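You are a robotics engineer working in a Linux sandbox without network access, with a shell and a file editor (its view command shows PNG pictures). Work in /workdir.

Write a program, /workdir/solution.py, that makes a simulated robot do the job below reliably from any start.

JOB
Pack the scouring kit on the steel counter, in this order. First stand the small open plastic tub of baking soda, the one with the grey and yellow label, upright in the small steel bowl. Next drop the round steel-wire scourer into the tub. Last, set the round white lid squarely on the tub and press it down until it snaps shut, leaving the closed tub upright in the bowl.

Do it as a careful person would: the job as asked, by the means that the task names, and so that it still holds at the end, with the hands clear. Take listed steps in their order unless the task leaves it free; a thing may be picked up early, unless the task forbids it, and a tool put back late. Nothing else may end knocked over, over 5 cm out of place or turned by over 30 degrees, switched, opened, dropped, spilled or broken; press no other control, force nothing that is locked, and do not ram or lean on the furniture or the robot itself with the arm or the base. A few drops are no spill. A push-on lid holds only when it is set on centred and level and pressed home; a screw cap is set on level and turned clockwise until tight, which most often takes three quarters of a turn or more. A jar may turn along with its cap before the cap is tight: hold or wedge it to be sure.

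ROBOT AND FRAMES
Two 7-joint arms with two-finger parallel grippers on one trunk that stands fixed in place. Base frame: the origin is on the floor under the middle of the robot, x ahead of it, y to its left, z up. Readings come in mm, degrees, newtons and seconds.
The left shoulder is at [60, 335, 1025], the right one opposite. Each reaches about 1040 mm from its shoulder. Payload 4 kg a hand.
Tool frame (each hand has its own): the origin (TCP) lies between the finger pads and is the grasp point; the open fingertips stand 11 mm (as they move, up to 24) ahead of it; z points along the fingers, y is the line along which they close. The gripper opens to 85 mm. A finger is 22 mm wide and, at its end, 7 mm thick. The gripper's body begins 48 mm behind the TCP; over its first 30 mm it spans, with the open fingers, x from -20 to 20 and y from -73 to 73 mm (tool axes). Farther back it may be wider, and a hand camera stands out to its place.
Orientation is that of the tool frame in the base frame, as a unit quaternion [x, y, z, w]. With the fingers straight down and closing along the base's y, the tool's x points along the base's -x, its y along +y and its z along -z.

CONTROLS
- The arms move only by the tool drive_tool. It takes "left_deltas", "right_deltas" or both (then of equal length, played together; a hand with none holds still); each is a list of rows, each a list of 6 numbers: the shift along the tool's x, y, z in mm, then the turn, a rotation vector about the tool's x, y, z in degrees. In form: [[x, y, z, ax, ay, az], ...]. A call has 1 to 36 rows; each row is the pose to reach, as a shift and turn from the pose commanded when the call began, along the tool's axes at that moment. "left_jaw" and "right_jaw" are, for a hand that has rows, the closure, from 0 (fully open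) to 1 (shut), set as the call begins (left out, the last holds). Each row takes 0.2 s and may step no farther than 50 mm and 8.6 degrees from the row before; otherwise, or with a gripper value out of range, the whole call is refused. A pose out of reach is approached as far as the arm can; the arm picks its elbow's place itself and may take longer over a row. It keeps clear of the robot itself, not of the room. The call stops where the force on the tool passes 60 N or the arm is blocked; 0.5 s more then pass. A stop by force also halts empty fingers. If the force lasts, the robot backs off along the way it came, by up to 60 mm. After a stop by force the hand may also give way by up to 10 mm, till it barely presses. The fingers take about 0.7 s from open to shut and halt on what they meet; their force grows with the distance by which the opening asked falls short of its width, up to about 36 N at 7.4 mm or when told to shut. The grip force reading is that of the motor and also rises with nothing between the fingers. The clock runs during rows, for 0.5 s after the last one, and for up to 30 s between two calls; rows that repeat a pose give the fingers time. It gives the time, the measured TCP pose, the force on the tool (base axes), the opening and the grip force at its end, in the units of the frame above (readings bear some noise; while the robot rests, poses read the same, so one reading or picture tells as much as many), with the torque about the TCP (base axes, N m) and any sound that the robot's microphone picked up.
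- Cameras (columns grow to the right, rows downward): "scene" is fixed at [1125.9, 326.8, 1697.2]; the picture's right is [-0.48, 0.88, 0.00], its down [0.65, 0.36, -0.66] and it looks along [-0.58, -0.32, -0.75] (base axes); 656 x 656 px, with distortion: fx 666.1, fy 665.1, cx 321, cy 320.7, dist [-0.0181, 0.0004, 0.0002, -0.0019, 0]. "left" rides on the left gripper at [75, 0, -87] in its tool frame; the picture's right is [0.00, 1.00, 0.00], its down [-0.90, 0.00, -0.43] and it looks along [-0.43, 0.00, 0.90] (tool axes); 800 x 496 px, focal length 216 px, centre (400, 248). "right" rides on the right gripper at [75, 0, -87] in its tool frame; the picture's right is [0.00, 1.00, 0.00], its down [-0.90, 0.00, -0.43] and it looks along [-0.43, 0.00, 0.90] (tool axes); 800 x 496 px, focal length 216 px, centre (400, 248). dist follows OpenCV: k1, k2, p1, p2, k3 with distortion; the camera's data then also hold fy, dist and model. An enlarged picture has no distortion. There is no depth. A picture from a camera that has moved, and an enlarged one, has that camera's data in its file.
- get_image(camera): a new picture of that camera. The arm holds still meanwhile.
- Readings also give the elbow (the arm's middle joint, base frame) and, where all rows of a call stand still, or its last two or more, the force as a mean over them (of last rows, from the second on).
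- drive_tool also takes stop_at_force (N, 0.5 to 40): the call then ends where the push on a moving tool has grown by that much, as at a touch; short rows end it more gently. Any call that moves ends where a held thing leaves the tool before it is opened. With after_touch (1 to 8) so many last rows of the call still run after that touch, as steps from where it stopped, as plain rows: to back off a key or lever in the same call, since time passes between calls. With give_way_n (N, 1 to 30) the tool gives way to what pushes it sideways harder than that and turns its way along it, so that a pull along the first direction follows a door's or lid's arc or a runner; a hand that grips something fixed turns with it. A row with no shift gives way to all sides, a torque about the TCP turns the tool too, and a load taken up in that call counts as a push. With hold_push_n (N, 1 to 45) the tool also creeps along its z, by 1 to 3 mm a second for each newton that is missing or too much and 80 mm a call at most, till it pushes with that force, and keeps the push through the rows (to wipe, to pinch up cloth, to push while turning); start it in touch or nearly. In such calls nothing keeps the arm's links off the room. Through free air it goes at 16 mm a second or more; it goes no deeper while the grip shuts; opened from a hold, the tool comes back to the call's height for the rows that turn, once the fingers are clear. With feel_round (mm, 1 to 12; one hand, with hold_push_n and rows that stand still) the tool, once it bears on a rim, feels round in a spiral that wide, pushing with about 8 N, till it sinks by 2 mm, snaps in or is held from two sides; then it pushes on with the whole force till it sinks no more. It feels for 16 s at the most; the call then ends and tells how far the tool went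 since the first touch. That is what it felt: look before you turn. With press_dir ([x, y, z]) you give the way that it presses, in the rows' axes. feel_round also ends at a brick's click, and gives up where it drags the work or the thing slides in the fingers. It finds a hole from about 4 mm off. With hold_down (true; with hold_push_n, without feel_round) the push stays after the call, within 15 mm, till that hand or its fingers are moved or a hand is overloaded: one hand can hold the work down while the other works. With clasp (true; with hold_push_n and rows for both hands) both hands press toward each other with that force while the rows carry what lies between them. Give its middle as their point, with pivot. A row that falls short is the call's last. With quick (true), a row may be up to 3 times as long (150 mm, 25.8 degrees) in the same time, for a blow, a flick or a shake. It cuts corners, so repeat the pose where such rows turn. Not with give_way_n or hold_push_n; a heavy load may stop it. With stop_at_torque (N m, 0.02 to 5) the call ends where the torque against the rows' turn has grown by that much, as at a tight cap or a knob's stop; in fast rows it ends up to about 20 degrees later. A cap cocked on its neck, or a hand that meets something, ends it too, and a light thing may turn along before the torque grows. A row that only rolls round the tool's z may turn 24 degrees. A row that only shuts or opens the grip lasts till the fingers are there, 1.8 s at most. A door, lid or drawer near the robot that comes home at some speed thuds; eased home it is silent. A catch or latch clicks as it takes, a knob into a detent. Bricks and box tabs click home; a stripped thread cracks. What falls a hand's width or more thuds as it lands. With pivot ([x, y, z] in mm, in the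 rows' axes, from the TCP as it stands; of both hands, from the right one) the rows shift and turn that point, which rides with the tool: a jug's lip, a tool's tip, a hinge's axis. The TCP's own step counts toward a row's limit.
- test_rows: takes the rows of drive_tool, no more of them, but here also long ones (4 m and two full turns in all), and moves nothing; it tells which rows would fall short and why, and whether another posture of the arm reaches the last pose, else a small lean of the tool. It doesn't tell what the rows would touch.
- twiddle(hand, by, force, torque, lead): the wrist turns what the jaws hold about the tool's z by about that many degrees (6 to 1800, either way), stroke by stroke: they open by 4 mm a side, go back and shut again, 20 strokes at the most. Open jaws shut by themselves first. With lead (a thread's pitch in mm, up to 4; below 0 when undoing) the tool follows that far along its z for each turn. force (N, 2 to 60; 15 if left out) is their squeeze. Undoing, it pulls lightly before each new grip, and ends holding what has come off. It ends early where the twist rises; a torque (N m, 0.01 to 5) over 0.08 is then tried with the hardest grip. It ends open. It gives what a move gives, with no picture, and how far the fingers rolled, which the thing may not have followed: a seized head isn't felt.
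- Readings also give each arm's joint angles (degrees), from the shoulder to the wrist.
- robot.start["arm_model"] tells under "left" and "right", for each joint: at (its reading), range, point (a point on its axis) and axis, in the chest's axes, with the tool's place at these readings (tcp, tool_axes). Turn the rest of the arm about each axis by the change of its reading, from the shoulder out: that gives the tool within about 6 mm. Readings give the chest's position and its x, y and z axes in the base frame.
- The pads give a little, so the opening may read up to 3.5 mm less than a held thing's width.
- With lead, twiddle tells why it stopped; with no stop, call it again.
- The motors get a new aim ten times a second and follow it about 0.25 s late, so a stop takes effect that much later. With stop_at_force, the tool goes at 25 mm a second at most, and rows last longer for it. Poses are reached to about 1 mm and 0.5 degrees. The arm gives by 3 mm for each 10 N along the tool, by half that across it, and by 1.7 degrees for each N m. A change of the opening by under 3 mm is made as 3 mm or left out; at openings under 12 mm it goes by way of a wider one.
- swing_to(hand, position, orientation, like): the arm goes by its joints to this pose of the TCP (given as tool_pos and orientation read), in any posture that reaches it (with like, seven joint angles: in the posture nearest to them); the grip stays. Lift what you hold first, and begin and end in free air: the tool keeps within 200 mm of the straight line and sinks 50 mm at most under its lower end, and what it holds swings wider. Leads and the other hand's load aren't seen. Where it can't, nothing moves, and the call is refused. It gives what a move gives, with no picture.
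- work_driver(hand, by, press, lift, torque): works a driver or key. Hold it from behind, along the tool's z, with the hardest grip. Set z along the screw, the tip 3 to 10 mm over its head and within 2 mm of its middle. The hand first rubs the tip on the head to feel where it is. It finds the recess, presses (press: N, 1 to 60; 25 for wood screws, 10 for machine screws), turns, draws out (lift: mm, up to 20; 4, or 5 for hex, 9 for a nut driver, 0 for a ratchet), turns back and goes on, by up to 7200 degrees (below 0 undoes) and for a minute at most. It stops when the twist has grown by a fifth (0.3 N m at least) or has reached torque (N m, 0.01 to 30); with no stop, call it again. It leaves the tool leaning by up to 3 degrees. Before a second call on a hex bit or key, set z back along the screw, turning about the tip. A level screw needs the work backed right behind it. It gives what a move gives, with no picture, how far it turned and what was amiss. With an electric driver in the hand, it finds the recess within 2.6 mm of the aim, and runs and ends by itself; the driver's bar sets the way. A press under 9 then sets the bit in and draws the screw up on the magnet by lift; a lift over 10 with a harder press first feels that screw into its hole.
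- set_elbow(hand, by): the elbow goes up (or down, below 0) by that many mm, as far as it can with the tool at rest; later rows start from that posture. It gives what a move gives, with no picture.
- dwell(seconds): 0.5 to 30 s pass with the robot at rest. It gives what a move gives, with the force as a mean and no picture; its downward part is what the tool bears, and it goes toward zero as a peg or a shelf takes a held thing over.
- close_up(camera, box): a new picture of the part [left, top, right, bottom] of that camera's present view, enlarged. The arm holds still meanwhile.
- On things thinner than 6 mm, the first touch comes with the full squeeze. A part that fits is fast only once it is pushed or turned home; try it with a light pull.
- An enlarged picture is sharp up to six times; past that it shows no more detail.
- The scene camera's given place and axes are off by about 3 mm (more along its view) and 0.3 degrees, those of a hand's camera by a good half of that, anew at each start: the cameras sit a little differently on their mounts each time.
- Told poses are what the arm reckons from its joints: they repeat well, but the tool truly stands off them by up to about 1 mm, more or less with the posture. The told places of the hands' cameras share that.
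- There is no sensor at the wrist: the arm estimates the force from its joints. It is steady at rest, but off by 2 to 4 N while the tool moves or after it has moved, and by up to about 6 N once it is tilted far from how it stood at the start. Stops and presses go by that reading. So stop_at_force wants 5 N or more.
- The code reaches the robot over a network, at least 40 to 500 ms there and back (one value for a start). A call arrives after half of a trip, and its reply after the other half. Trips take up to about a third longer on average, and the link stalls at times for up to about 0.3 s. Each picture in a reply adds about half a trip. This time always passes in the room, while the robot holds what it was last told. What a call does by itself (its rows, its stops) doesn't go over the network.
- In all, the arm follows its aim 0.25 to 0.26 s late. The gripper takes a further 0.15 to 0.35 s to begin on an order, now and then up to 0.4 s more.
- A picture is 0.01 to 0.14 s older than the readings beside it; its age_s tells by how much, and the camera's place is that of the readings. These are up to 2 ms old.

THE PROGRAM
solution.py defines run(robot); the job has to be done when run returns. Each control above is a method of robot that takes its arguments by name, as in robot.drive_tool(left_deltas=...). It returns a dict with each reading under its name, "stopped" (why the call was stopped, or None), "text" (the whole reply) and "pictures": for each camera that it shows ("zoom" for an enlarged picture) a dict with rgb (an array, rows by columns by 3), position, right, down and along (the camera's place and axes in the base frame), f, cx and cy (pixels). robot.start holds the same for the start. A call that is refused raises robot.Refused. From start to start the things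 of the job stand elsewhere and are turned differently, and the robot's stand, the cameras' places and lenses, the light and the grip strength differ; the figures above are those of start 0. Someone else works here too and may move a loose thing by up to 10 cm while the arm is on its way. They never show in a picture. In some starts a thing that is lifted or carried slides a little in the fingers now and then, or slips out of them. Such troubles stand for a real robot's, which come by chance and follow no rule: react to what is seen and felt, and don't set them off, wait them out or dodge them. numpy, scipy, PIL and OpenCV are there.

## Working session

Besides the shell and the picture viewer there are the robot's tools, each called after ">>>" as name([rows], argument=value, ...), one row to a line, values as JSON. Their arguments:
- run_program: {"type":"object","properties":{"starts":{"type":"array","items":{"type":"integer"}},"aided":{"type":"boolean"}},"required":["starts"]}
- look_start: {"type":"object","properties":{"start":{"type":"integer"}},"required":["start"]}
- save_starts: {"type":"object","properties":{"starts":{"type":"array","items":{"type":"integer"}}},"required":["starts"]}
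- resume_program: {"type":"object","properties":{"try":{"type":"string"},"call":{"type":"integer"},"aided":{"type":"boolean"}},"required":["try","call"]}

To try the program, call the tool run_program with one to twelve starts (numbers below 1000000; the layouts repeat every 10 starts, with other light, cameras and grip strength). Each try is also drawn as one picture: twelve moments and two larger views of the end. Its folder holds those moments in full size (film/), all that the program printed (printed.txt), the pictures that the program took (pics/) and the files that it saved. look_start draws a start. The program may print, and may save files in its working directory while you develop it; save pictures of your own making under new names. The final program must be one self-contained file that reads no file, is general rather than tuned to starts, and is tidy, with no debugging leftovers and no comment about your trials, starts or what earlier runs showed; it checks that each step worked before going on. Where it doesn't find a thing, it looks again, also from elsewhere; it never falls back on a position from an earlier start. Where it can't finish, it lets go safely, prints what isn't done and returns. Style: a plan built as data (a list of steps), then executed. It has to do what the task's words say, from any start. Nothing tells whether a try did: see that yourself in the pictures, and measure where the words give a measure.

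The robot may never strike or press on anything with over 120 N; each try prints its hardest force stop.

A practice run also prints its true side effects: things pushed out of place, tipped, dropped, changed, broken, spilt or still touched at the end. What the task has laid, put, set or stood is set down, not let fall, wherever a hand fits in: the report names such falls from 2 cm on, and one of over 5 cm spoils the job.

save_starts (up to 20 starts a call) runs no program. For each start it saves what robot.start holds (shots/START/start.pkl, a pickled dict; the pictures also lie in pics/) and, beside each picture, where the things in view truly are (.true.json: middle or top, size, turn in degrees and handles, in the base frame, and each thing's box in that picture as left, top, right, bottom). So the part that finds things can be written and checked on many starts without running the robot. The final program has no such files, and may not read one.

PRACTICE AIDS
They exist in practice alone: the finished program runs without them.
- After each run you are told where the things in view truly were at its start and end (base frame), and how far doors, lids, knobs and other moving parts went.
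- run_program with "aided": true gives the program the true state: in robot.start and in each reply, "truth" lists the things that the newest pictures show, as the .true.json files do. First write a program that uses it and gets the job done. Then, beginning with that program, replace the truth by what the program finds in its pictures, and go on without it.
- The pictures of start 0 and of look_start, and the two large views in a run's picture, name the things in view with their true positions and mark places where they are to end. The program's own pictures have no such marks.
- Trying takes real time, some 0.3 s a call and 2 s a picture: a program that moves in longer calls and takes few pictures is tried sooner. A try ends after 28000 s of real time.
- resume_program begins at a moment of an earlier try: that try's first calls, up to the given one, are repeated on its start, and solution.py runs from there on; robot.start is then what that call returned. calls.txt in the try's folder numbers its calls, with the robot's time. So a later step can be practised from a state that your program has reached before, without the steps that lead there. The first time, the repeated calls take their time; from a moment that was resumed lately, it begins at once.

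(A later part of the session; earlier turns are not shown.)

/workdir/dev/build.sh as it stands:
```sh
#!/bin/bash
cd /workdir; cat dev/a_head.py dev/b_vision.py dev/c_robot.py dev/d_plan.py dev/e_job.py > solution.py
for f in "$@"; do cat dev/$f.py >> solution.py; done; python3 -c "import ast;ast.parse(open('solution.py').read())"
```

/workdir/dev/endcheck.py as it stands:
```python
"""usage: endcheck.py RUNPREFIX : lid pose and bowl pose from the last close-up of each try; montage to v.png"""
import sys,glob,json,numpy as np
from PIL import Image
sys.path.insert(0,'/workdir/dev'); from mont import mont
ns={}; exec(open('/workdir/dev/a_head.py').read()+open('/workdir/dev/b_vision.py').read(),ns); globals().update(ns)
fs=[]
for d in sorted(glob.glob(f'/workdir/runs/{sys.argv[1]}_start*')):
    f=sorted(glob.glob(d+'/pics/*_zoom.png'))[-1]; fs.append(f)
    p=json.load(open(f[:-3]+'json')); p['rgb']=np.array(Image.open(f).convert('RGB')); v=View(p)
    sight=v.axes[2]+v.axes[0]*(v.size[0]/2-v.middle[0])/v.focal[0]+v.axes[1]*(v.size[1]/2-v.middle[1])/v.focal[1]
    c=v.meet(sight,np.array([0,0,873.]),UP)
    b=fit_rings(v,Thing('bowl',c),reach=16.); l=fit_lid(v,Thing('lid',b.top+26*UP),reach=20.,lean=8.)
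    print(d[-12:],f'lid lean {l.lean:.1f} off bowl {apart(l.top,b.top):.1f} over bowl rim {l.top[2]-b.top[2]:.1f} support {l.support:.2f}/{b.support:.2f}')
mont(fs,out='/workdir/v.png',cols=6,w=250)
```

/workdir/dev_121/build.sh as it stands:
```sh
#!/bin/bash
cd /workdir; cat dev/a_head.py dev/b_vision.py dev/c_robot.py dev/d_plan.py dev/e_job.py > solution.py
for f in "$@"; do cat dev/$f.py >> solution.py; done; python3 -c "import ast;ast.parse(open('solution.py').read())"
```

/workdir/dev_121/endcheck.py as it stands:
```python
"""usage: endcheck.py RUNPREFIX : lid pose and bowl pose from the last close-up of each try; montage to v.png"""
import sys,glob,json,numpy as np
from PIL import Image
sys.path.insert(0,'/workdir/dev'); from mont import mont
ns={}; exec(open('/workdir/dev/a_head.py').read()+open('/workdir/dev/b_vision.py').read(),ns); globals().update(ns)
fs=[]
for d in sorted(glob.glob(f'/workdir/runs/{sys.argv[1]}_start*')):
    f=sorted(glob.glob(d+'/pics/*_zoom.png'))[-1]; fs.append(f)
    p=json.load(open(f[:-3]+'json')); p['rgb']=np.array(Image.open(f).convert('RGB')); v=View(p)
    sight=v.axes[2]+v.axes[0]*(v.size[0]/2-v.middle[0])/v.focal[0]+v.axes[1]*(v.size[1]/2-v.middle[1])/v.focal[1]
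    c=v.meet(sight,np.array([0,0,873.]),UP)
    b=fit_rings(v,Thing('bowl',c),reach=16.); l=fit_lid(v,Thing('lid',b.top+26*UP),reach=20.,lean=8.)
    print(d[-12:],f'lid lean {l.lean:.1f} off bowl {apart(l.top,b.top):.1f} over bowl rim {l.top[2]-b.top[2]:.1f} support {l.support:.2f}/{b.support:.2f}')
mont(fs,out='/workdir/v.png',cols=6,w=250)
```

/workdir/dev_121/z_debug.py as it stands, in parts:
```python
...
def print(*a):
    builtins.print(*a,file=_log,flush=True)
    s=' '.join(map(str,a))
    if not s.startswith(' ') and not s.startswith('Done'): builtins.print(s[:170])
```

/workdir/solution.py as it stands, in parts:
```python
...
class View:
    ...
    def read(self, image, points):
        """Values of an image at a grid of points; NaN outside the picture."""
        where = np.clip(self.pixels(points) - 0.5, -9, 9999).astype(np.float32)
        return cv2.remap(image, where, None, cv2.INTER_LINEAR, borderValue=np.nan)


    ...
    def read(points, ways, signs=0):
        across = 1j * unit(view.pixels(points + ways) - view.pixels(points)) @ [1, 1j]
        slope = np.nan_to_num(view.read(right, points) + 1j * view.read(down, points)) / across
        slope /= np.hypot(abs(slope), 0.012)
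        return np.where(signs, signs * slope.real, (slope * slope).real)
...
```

```bash
cd /workdir; cat > dev/q27.py <<'EOF'

def run(robot):
    robot.dwell(seconds=1.0)
EOF
dev/build.sh q27; cat runs/099_start115/printed.txt
```

```text
Done: stand the tub in the bowl.
Done: drop the scourer into the tub.
Trying again to snap the lid onto the tub: the lid slipped out of the fingers.
Trying again to snap the lid onto the tub: the lid slipped out of the fingers.
Trying again to snap the lid onto the tub: the lid slipped out of the fingers.
Setting the upturned lid right.
Setting the upturned lid right.
Done: snap the lid onto the tub.
```

>>> resume_program(try="099_start115", call=173)

```text
start 115: the program ran to its end; ended at 309 s after 1 calls; force stops 0; side effects: tub/cap was dropped, not set down; picture: runs/134_start115/film.png
truly, at the start (base frame, mm): baking soda tub middle [620.0, 0.0, 847.0], turned -171.0 degrees; small steel bowl middle [763.0, -36.0, 839.0], turned -91.0 degrees; steel scourer middle [762.0, -475.0, 822.0], turned 82.0 degrees; lid middle [668.0, 200.0, 809.0], turned -90.0 degrees
truly, at the end (base frame, mm): baking soda tub middle [758.0, -38.0, 853.0], turned -171.0 degrees; small steel bowl middle [758.0, -38.0, 839.0], turned -91.0 degrees; steel scourer middle [757.0, -39.0, 865.0]
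```

```bash
cd /workdir; dev/build.sh; awk 'length>120' solution.py; python3 -m pyflakes solution.py 2>&1 | head; cp solution.py dev/solution_135.py; wc -l solution.py; tail -5 solution.py
```

```text
python3.13: No module named pyflakes
1532 solution.py
        print(f"Not done ({failure}): " + "; ".join(step.words for step in undone))
    try:
        job.finish()
    except Setback as setback:
        print(f"The hands are not clear: {setback}.")
```

>>> run_program(starts=[172,173,174,175,176,177,178,179,180,181,182,183])

```text
start 172: the program ran to its end; ended at 213 s after 135 calls; force stops 0; side effects: none; picture: runs/135_start172/film.png
truly, at the start (base frame, mm): baking soda tub middle [797.0, -9.0, 847.0], turned -98.0 degrees; small steel bowl middle [808.0, 171.0, 839.0], turned 39.0 degrees; steel scourer middle [540.0, -329.0, 822.0], turned 13.0 degrees; lid middle [539.0, 300.0, 809.0], turned -90.0 degrees
truly, at the end (base frame, mm): baking soda tub middle [802.0, 171.0, 853.0], turned -99.0 degrees; small steel bowl middle [802.0, 171.0, 839.0], turned 39.0 degrees; steel scourer middle [800.0, 171.0, 852.0]
Done: stand the tub in the bowl.
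Done: drop the scourer into the tub.
Done: snap the lid onto the tub.

start 173: the program ran to its end; ended at 268 s after 134 calls; force stops 0; side effects: none; picture: runs/135_start173/film.png
truly, at the start (base frame, mm): baking soda tub middle [654.0, -219.0, 847.0], turned -14.0 degrees; small steel bowl middle [810.0, 90.0, 839.0], turned -25.0 degrees; steel scourer middle [670.0, -90.0, 822.0], turned 31.0 degrees; lid middle [513.0, 200.0, 809.0], turned -90.0 degrees
truly, at the end (base frame, mm): baking soda tub middle [805.0, 90.0, 853.0], turned 8.0 degrees; small steel bowl middle [805.0, 90.0, 839.0], turned -25.0 degrees; steel scourer middle [804.0, 90.0, 851.0]
Done: stand the tub in the bowl.
Done: drop the scourer into the tub.
Done: snap the lid onto the tub.

start 174: the program ran to its end; ended at 280 s after 134 calls; force stops 0; side effects: none; picture: runs/135_start174/film.png
truly, at the start (base frame, mm): baking soda tub middle [693.0, 85.0, 847.0], turned -143.0 degrees; small steel bowl middle [865.0, 295.0, 839.0], turned -118.0 degrees; steel scourer middle [824.0, -186.0, 822.0], turned -128.0 degrees
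truly, at the end (base frame, mm): baking soda tub middle [861.0, 295.0, 853.0], turned -134.0 degrees; small steel bowl middle [861.0, 295.0, 839.0], turned -118.0 degrees; steel scourer middle [862.0, 295.0, 871.0]
Done: stand the tub in the bowl.
Done: drop the scourer into the tub.
Done: snap the lid onto the tub.

start 175: the program ran to its end; ended at 297 s after 152 calls; force stops 0; side effects: none; picture: runs/135_start175/film.png
truly, at the start (base frame, mm): baking soda tub middle [620.0, 0.0, 847.0], turned -171.0 degrees; small steel bowl middle [763.0, -36.0, 839.0], turned -91.0 degrees; steel scourer middle [762.0, -475.0, 822.0], turned 82.0 degrees; lid middle [668.0, 200.0, 809.0], turned -90.0 degrees
truly, at the end (base frame, mm): baking soda tub middle [761.0, -36.0, 853.0], turned -174.0 degrees; small steel bowl middle [761.0, -36.0, 839.0], turned -93.0 degrees; steel scourer middle [760.0, -36.0, 863.0]
Done: stand the tub in the bowl.
Trying again to drop the scourer into the tub: the scourer is not where it was.
Done: drop the scourer into the tub.
Done: snap the lid onto the tub.

start 176: the program ran to its end; ended at 377 s after 219 calls; force stops 0; side effects: none; picture: runs/135_start176/film.png
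truly, at the start (base frame, mm): baking soda tub middle [968.0, -35.0, 847.0], turned -25.0 degrees; small steel bowl middle [771.0, 132.0, 839.0], turned -29.0 degrees; steel scourer middle [814.0, -54.0, 822.0], turned 29.0 degrees
truly, at the end (base frame, mm): baking soda tub middle [767.0, 130.0, 853.0], turned 1.0 degrees; small steel bowl middle [766.0, 130.0, 839.0], turned -26.0 degrees; steel scourer middle [767.0, 130.0, 867.0]
Done: stand the tub in the bowl.
Done: drop the scourer into the tub.
Trying again to snap the lid onto the tub: the lid slipped out of the fingers.
Done: snap the lid onto the tub.

start 177: the program ran to its end; ended at 295 s after 164 calls; force stops 0; side effects: none; picture: runs/135_start177/film.png
truly, at the start (base frame, mm): baking soda tub middle [827.0, -165.0, 847.0], turned 49.0 degrees; small steel bowl middle [798.0, 170.0, 839.0], turned -80.0 degrees; steel scourer middle [741.0, -327.0, 822.0], turned -34.0 degrees
truly, at the end (base frame, mm): baking soda tub middle [794.0, 170.0, 853.0], turned 67.0 degrees; small steel bowl middle [794.0, 170.0, 839.0], turned -80.0 degrees; steel scourer middle [794.0, 170.0, 852.0]
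Trying again to stand the tub in the bowl: the tub slipped out of the fingers.
Done: stand the tub in the bowl.
Done: drop the scourer into the tub.
Done: snap the lid onto the tub.

start 178: the program ran to its end; ended at 262 s after 134 calls; force stops 0; side effects: none; picture: runs/135_start178/film.png
truly, at the start (base frame, mm): baking soda tub middle [712.0, -172.0, 847.0], turned 130.0 degrees; small steel bowl middle [762.0, 263.0, 839.0], turned -17.0 degrees; steel scourer middle [421.0, -304.0, 822.0], turned 135.0 degrees; lid middle [518.0, 250.0, 809.0], turned -90.0 degrees
truly, at the end (base frame, mm): baking soda tub middle [756.0, 265.0, 853.0], turned 154.0 degrees; small steel bowl middle [756.0, 265.0, 839.0], turned -17.0 degrees; steel scourer middle [757.0, 265.0, 868.0]
Done: stand the tub in the bowl.
Done: drop the scourer into the tub.
Done: snap the lid onto the tub.

start 179: the program ran to its end; ended at 221 s after 134 calls; force stops 0; side effects: none; picture: runs/135_start179/film.png
truly, at the start (base frame, mm): baking soda tub middle [731.0, -91.0, 847.0], turned -61.0 degrees; small steel bowl middle [928.0, 161.0, 839.0], turned 102.0 degrees; steel scourer middle [853.0, -106.0, 822.0], turned -32.0 degrees; lid middle [639.0, 250.0, 809.0], turned -90.0 degrees
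truly, at the end (base frame, mm): baking soda tub middle [922.0, 163.0, 853.0], turned -36.0 degrees; small steel bowl middle [922.0, 162.0, 839.0], turned 104.0 degrees; steel scourer middle [920.0, 162.0, 848.0]
Done: stand the tub in the bowl.
Done: drop the scourer into the tub.
Done: snap the lid onto the tub.

start 180: the program ran to its end; ended at 271 s after 149 calls; force stops 0; side effects: none; picture: runs/135_start180/film.png
truly, at the start (base frame, mm): baking soda tub middle [787.0, -154.0, 847.0], turned -60.0 degrees; small steel bowl middle [851.0, 103.0, 839.0], turned -41.0 degrees; steel scourer middle [667.0, -2.0, 822.0], turned 145.0 degrees; lid middle [675.0, 300.0, 809.0], turned -90.0 degrees
truly, at the end (base frame, mm): baking soda tub middle [848.0, 101.0, 853.0], turned -38.0 degrees; small steel bowl middle [848.0, 101.0, 839.0], turned -41.0 degrees; steel scourer middle [848.0, 100.0, 862.0]
Done: stand the tub in the bowl.
Done: drop the scourer into the tub.
Done: snap the lid onto the tub.

start 181: the program ran to its end; ended at 225 s after 133 calls; force stops 0; side effects: none; picture: runs/135_start181/film.png
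truly, at the start (base frame, mm): baking soda tub middle [802.0, -23.0, 847.0], turned -35.0 degrees; small steel bowl middle [534.0, 158.0, 839.0], turned -38.0 degrees; steel scourer middle [649.0, -311.0, 822.0], turned 45.0 degrees; lid middle [600.0, 334.0, 809.0], turned -90.0 degrees
truly, at the end (base frame, mm): baking soda tub middle [530.0, 154.0, 853.0], turned -36.0 degrees; small steel bowl middle [530.0, 154.0, 839.0], turned -39.0 degrees; steel scourer middle [529.0, 154.0, 860.0]
Done: stand the tub in the bowl.
Done: drop the scourer into the tub.
Done: snap the lid onto the tub.

start 182: the program ran to its end; ended at 491 s after 304 calls; force stops 0; side effects: small steel bowl was pushed out of place; picture: runs/135_start182/film.png
truly, at the start (base frame, mm): baking soda tub middle [797.0, -9.0, 847.0], turned -98.0 degrees; small steel bowl middle [808.0, 171.0, 839.0], turned 39.0 degrees; steel scourer middle [540.0, -329.0, 822.0], turned 13.0 degrees; lid middle [539.0, 300.0, 809.0], turned -90.0 degrees
truly, at the end (base frame, mm): baking soda tub middle [813.0, 185.0, 853.0], turned -128.0 degrees; small steel bowl middle [813.0, 185.0, 839.0], turned 8.0 degrees; steel scourer middle [809.0, 184.0, 851.0]
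Trying again to stand the tub in the bowl: the tub slipped out of the fingers.
Setting the fallen tub right.
Trying again to stand the tub in the bowl: the bowl is not where it was.
Done: stand the tub in the bowl.
Done: drop the scourer into the tub.
Done: snap the lid onto the tub.

start 183: the program ran to its end; ended at 256 s after 134 calls; force stops 0; side effects: none; picture: runs/135_start183/film.png
truly, at the start (base frame, mm): baking soda tub middle [654.0, -219.0, 847.0], turned -14.0 degrees; small steel bowl middle [810.0, 90.0, 839.0], turned -25.0 degrees; steel scourer middle [670.0, -90.0, 822.0], turned 31.0 degrees; lid middle [513.0, 200.0, 809.0], turned -90.0 degrees
truly, at the end (base frame, mm): baking soda tub middle [806.0, 89.0, 853.0], turned 0.0 degrees; small steel bowl middle [807.0, 89.0, 839.0], turned -26.0 degrees; steel scourer middle [807.0, 90.0, 850.0]
Done: stand the tub in the bowl.
Done: drop the scourer into the tub.
Done: snap the lid onto the tub.
```

```bash
cd /workdir; python3 dev/endcheck.py 135
```

```text
135_start172 lid lean 0.2 off bowl 1.3 over bowl rim 24.5 support 1.00/1.00
135_start173 lid lean 0.4 off bowl 1.5 over bowl rim 24.6 support 1.00/1.00
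135_start174 lid lean 0.7 off bowl 1.9 over bowl rim 24.5 support 1.00/1.00
135_start175 lid lean 0.3 off bowl 1.2 over bowl rim 24.4 support 1.00/0.97
135_start176 lid lean 3.0 off bowl 4.0 over bowl rim 24.2 support 1.00/1.00
135_start177 lid lean 0.4 off bowl 1.3 over bowl rim 24.7 support 1.00/1.00
135_start178 lid lean 0.7 off bowl 1.9 over bowl rim 24.0 support 1.00/1.00
135_start179 lid lean 0.6 off bowl 1.6 over bowl rim 24.2 support 1.00/0.93
135_start180 lid lean 1.5 off bowl 1.5 over bowl rim 24.3 support 1.00/1.00
135_start181 lid lean 1.9 off bowl 3.5 over bowl rim 17.6 support 1.00/0.60
135_start182 lid lean 1.0 off bowl 2.0 over bowl rim 24.6 support 1.00/1.00
135_start183 lid lean 1.4 off bowl 0.4 over bowl rim 24.7 support 1.00/1.00
```

View /workdir/v.png

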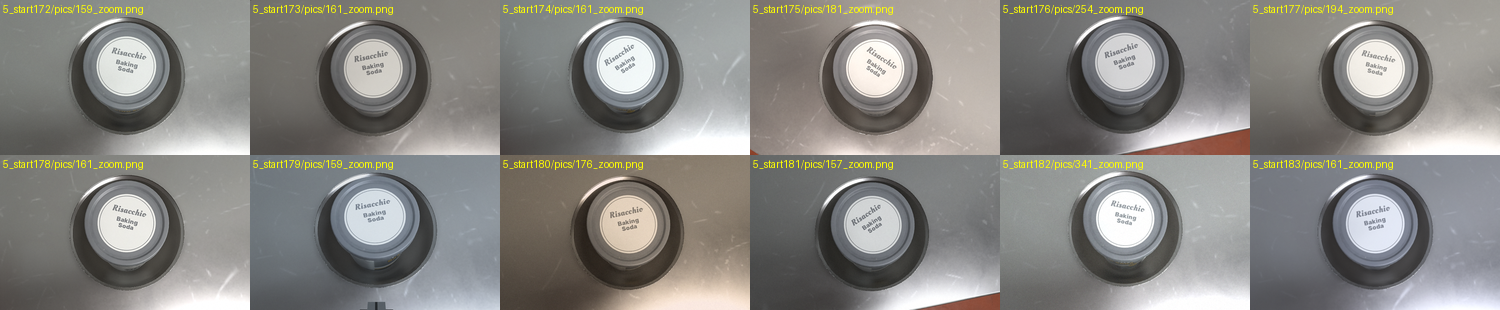

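View /workdir/runs/135_start182/film.png

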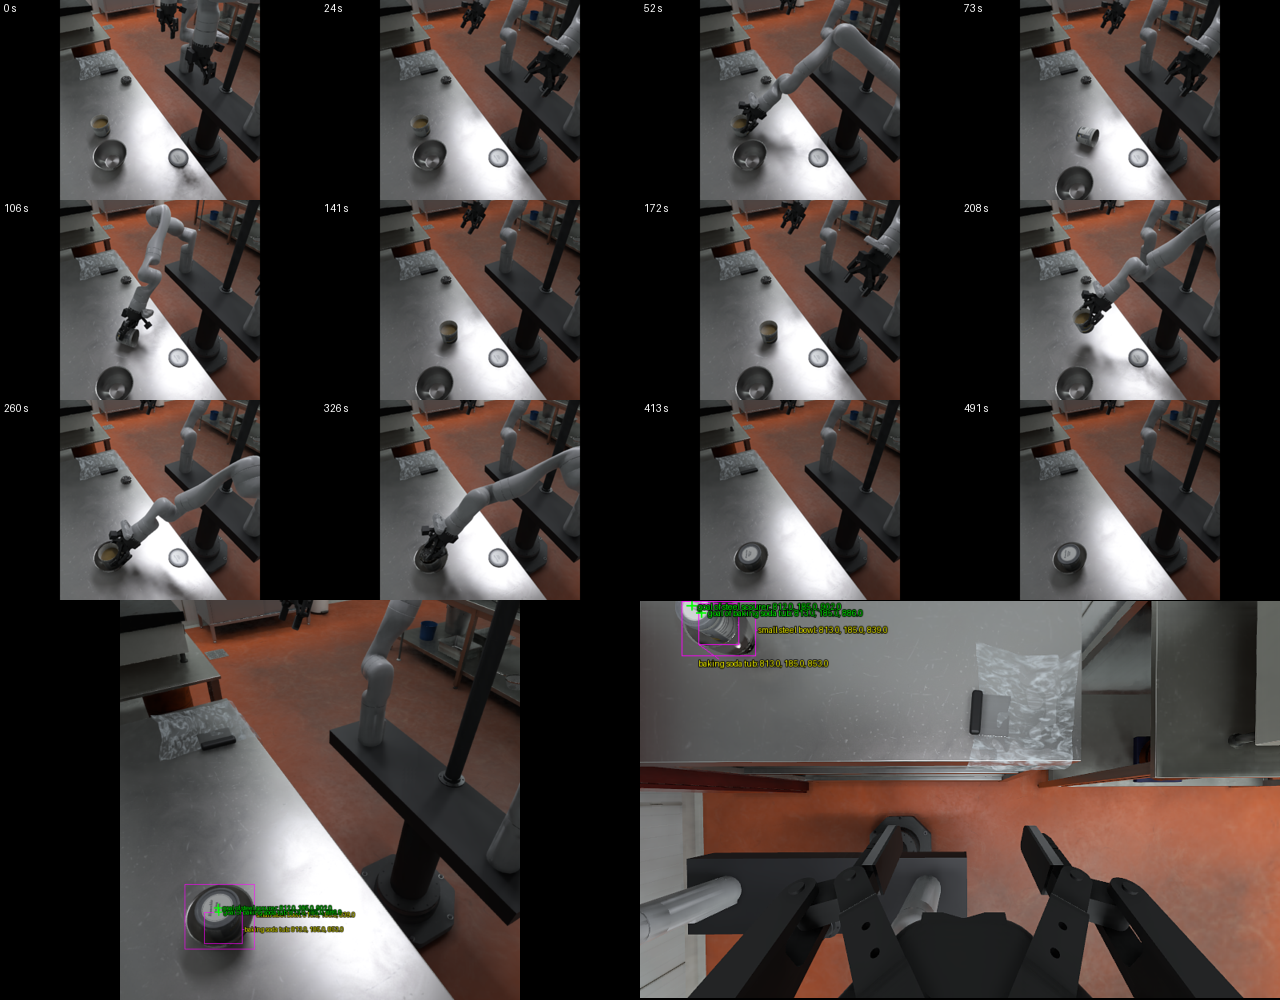

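```bash
cd /workdir; sed -n 28,50p runs/135_start182/calls.txt; awk '$2>235 && $2<280' runs/135_start182/calls.txt; cat dev/endcheck2.py | head -30; dev/build.sh q27
```

```text
28 53.0 s drive_tool
29 54.5 s drive_tool
30 55.5 s drive_tool
31 57.9 s drive_tool
32 58.0 s close_up
33 60.4 s drive_tool
34 64.1 s swing_to
35 67.0 s swing_to
36 67.1 s get_image
37 67.3 s get_image
38 67.5 s get_image
39 67.9 s close_up
40 68.5 s close_up
41 68.9 s close_up
42 69.3 s close_up
43 69.8 s close_up
44 70.3 s close_up
45 70.7 s close_up
46 71.1 s close_up
47 71.8 s close_up
48 72.2 s close_up
49 72.7 s close_up
50 73.2 s close_up
135 235.6 s drive_tool
136 238.4 s drive_tool
137 240.4 s drive_tool
138 241.2 s drive_tool
139 242.2 s drive_tool
140 243.6 s drive_tool
141 243.7 s close_up
142 244.9 s drive_tool
143 245.1 s close_up
144 245.4 s test_rows
145 246.2 s drive_tool
146 247.2 s drive_tool
147 248.4 s drive_tool
148 248.5 s close_up
149 249.4 s drive_tool
150 249.6 s close_up
151 250.9 s drive_tool
152 253.7 s drive_tool
153 253.8 s close_up
154 256.5 s drive_tool
155 256.6 s close_up
156 259.6 s drive_tool
157 259.7 s close_up
158 261.5 s drive_tool
159 262.8 s drive_tool
160 264.6 s drive_tool
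161 267.3 s drive_tool
162 267.4 s close_up
163 269.8 s drive_tool
164 269.9 s close_up
165 274.2 s drive_tool
166 274.3 s close_up
167 274.8 s close_up
168 275.1 s close_up
169 276.3 s drive_tool
170 279.3 s drive_tool
import sys,glob,json,numpy as np
from PIL import Image
ns={}; exec(open('/workdir/dev/a_head.py').read()+open('/workdir/dev/b_vision.py').read(),ns); globals().update(ns)
for d in sorted(glob.glob(f'/workdir/runs/{sys.argv[1]}_start*')):
    f=sorted(glob.glob(d+'/pics/*_zoom.png'))[-1]
    p=json.load(open(f[:-3]+'json')); p['rgb']=np.array(Image.open(f).convert('RGB')); v=View(p)
    sight=v.axes[2]+v.axes[0]*(v.size[0]/2-v.middle[0])/v.focal[0]+v.axes[1]*(v.size[1]/2-v.middle[1])/v.focal[1]
    best=None
    for z in range(850,900,6):
        c=v.meet(sight,np.array([0,0,float(z)]),UP)
        b=fit_rings(v,Thing('bowl',c),reach=16.)
        if best is None or b.support>best.support: best=b
    b=best; b=fit_rings(v,b,reach=4.)
    l=fit_lid(v,Thing('lid',b.top+26*UP),reach=20.,lean=8.)
    print(d[-12:],f'lid lean {l.lean:.1f} off bowl {apart(l.top,b.top):.1f} over bowl rim {l.top[2]-b.top[2]:.1f} support {l.support:.2f}/{b.support:.2f}', b.top.round(1), l.top.round(1))
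```

>>> resume_program(try="135_start182", call=38)

```text
start 182: the program ran to its end; ended at 69 s after 1 calls; force stops 0; side effects: tub tipped; small steel bowl was pushed out of place; picture: runs/136_start182/film.png
truly, at the start (base frame, mm): baking soda tub middle [797.0, -9.0, 847.0], turned -98.0 degrees; small steel bowl middle [808.0, 171.0, 839.0], turned 39.0 degrees; steel scourer middle [540.0, -329.0, 822.0], turned 13.0 degrees; lid middle [539.0, 300.0, 809.0], turned -90.0 degrees
truly, at the end (base frame, mm): baking soda tub middle [705.0, 103.0, 844.0], turned -136.0 degrees; small steel bowl middle [834.0, 302.0, 839.0], turned -8.0 degrees; steel scourer middle [540.0, -329.0, 822.0], turned 13.0 degrees; lid middle [539.0, 300.0, 809.0], turned -90.0 degrees
```

```bash
cd /workdir; python3 dev/endcheck2.py 135; dev/build.sh; cmp solution.py dev/solution_135.py && echo clean
```

```text
135_start172 lid lean 0.2 off bowl 1.3 over bowl rim 24.5 support 1.00/1.00 [800.8 170.  875.9] [802.1 169.9 900.4]
135_start173 lid lean 0.4 off bowl 1.5 over bowl rim 24.6 support 1.00/1.00 [804.   92.1 874.5] [805.4  91.7 899.1]
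135_start174 lid lean 0.7 off bowl 1.9 over bowl rim 24.5 support 1.00/1.00 [862.9 294.5 873. ] [864.8 294.1 897.5]
135_start175 lid lean 0.3 off bowl 1.2 over bowl rim 24.4 support 1.00/0.97 [759.1 -33.8 879.2] [759.8 -32.9 903.6]
135_start176 lid lean 3.0 off bowl 4.0 over bowl rim 24.2 support 1.00/1.00 [766.3 130.3 880.1] [770.2 129.5 904.3]
135_start177 lid lean 0.4 off bowl 1.3 over bowl rim 24.7 support 1.00/1.00 [794.1 169.8 873.4] [795.3 169.3 898.1]
135_start178 lid lean 0.7 off bowl 1.9 over bowl rim 23.9 support 1.00/1.00 [754.4 264.  873.3] [756.3 264.1 897.2]
135_start179 lid lean 0.6 off bowl 1.6 over bowl rim 24.2 support 1.00/0.94 [922.7 163.5 873.3] [924.3 163.9 897.5]
135_start180 lid lean 1.5 off bowl 1.5 over bowl rim 24.3 support 1.00/1.00 [847.   98.7 872.4] [847.4  97.3 896.6]
135_start181 lid lean 1.9 off bowl 2.2 over bowl rim 24.3 support 1.00/1.00 [529.9 157.4 871.7] [530.9 155.4 896. ]
135_start182 lid lean 1.0 off bowl 2.0 over bowl rim 24.6 support 1.00/1.00 [812.8 183.6 873.3] [814.8 183.3 897.9]
135_start183 lid lean 1.4 off bowl 0.4 over bowl rim 24.7 support 1.00/1.00 [807.5  89.6 874.2] [807.1  89.6 898.8]
clean
```

```bash
cd /workdir; cmp solution.py dev/solution_135.py && echo "same as tested"; grep -nE "open\(|truth|pickle|json|import os|\.save|imwrite|TODO|debug|layout|runs/" solution.py; grep -n "print(" solution.py; grep -nE "#" solution.py | grep -iE "start [0-9]|trial|earlier|run [0-9]"; python3 - <<'EOF'
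import ast,re,collections
src=open('/workdir/solution.py').read(); t=ast.parse(src)
words=collections.Counter(re.findall(r'[A-Za-z_]\w*',src))
names=[n.name for n in ast.walk(t) if isinstance(n,(ast.FunctionDef,ast.ClassDef))]
names+=[x.id for n in t.body if isinstance(n,ast.Assign) for tg in n.targets for x in ast.walk(tg) if isinstance(x,ast.Name)]
names+=[a.asname or a.name for n in t.body if isinstance(n,(ast.Import,ast.ImportFrom)) for a in n.names]
print('used only once:',[n for n in names if words[n]<2]); print('longest line',max(map(len,src.splitlines())))
EOF
cmp solution.py runs/135_start183/solution.py && echo "matches the run"
```

```text
same as tested
1504:                print("Tipping the lid off the bowl.")
1507:                print("Drawing the lid into the open.")
1510:                print(f"Setting the {kind} right.")
1516:            print(f"Trying again to {step.words}: {job.recover(setback)}.")
1526:            print(f"Done: {undone.pop(0).words}.")
1528:        print(f"Not done ({failure}): " + "; ".join(step.words for step in undone))
1532:        print(f"The hands are not clear: {setback}.")
used only once: []
longest line 120
matches the run
```

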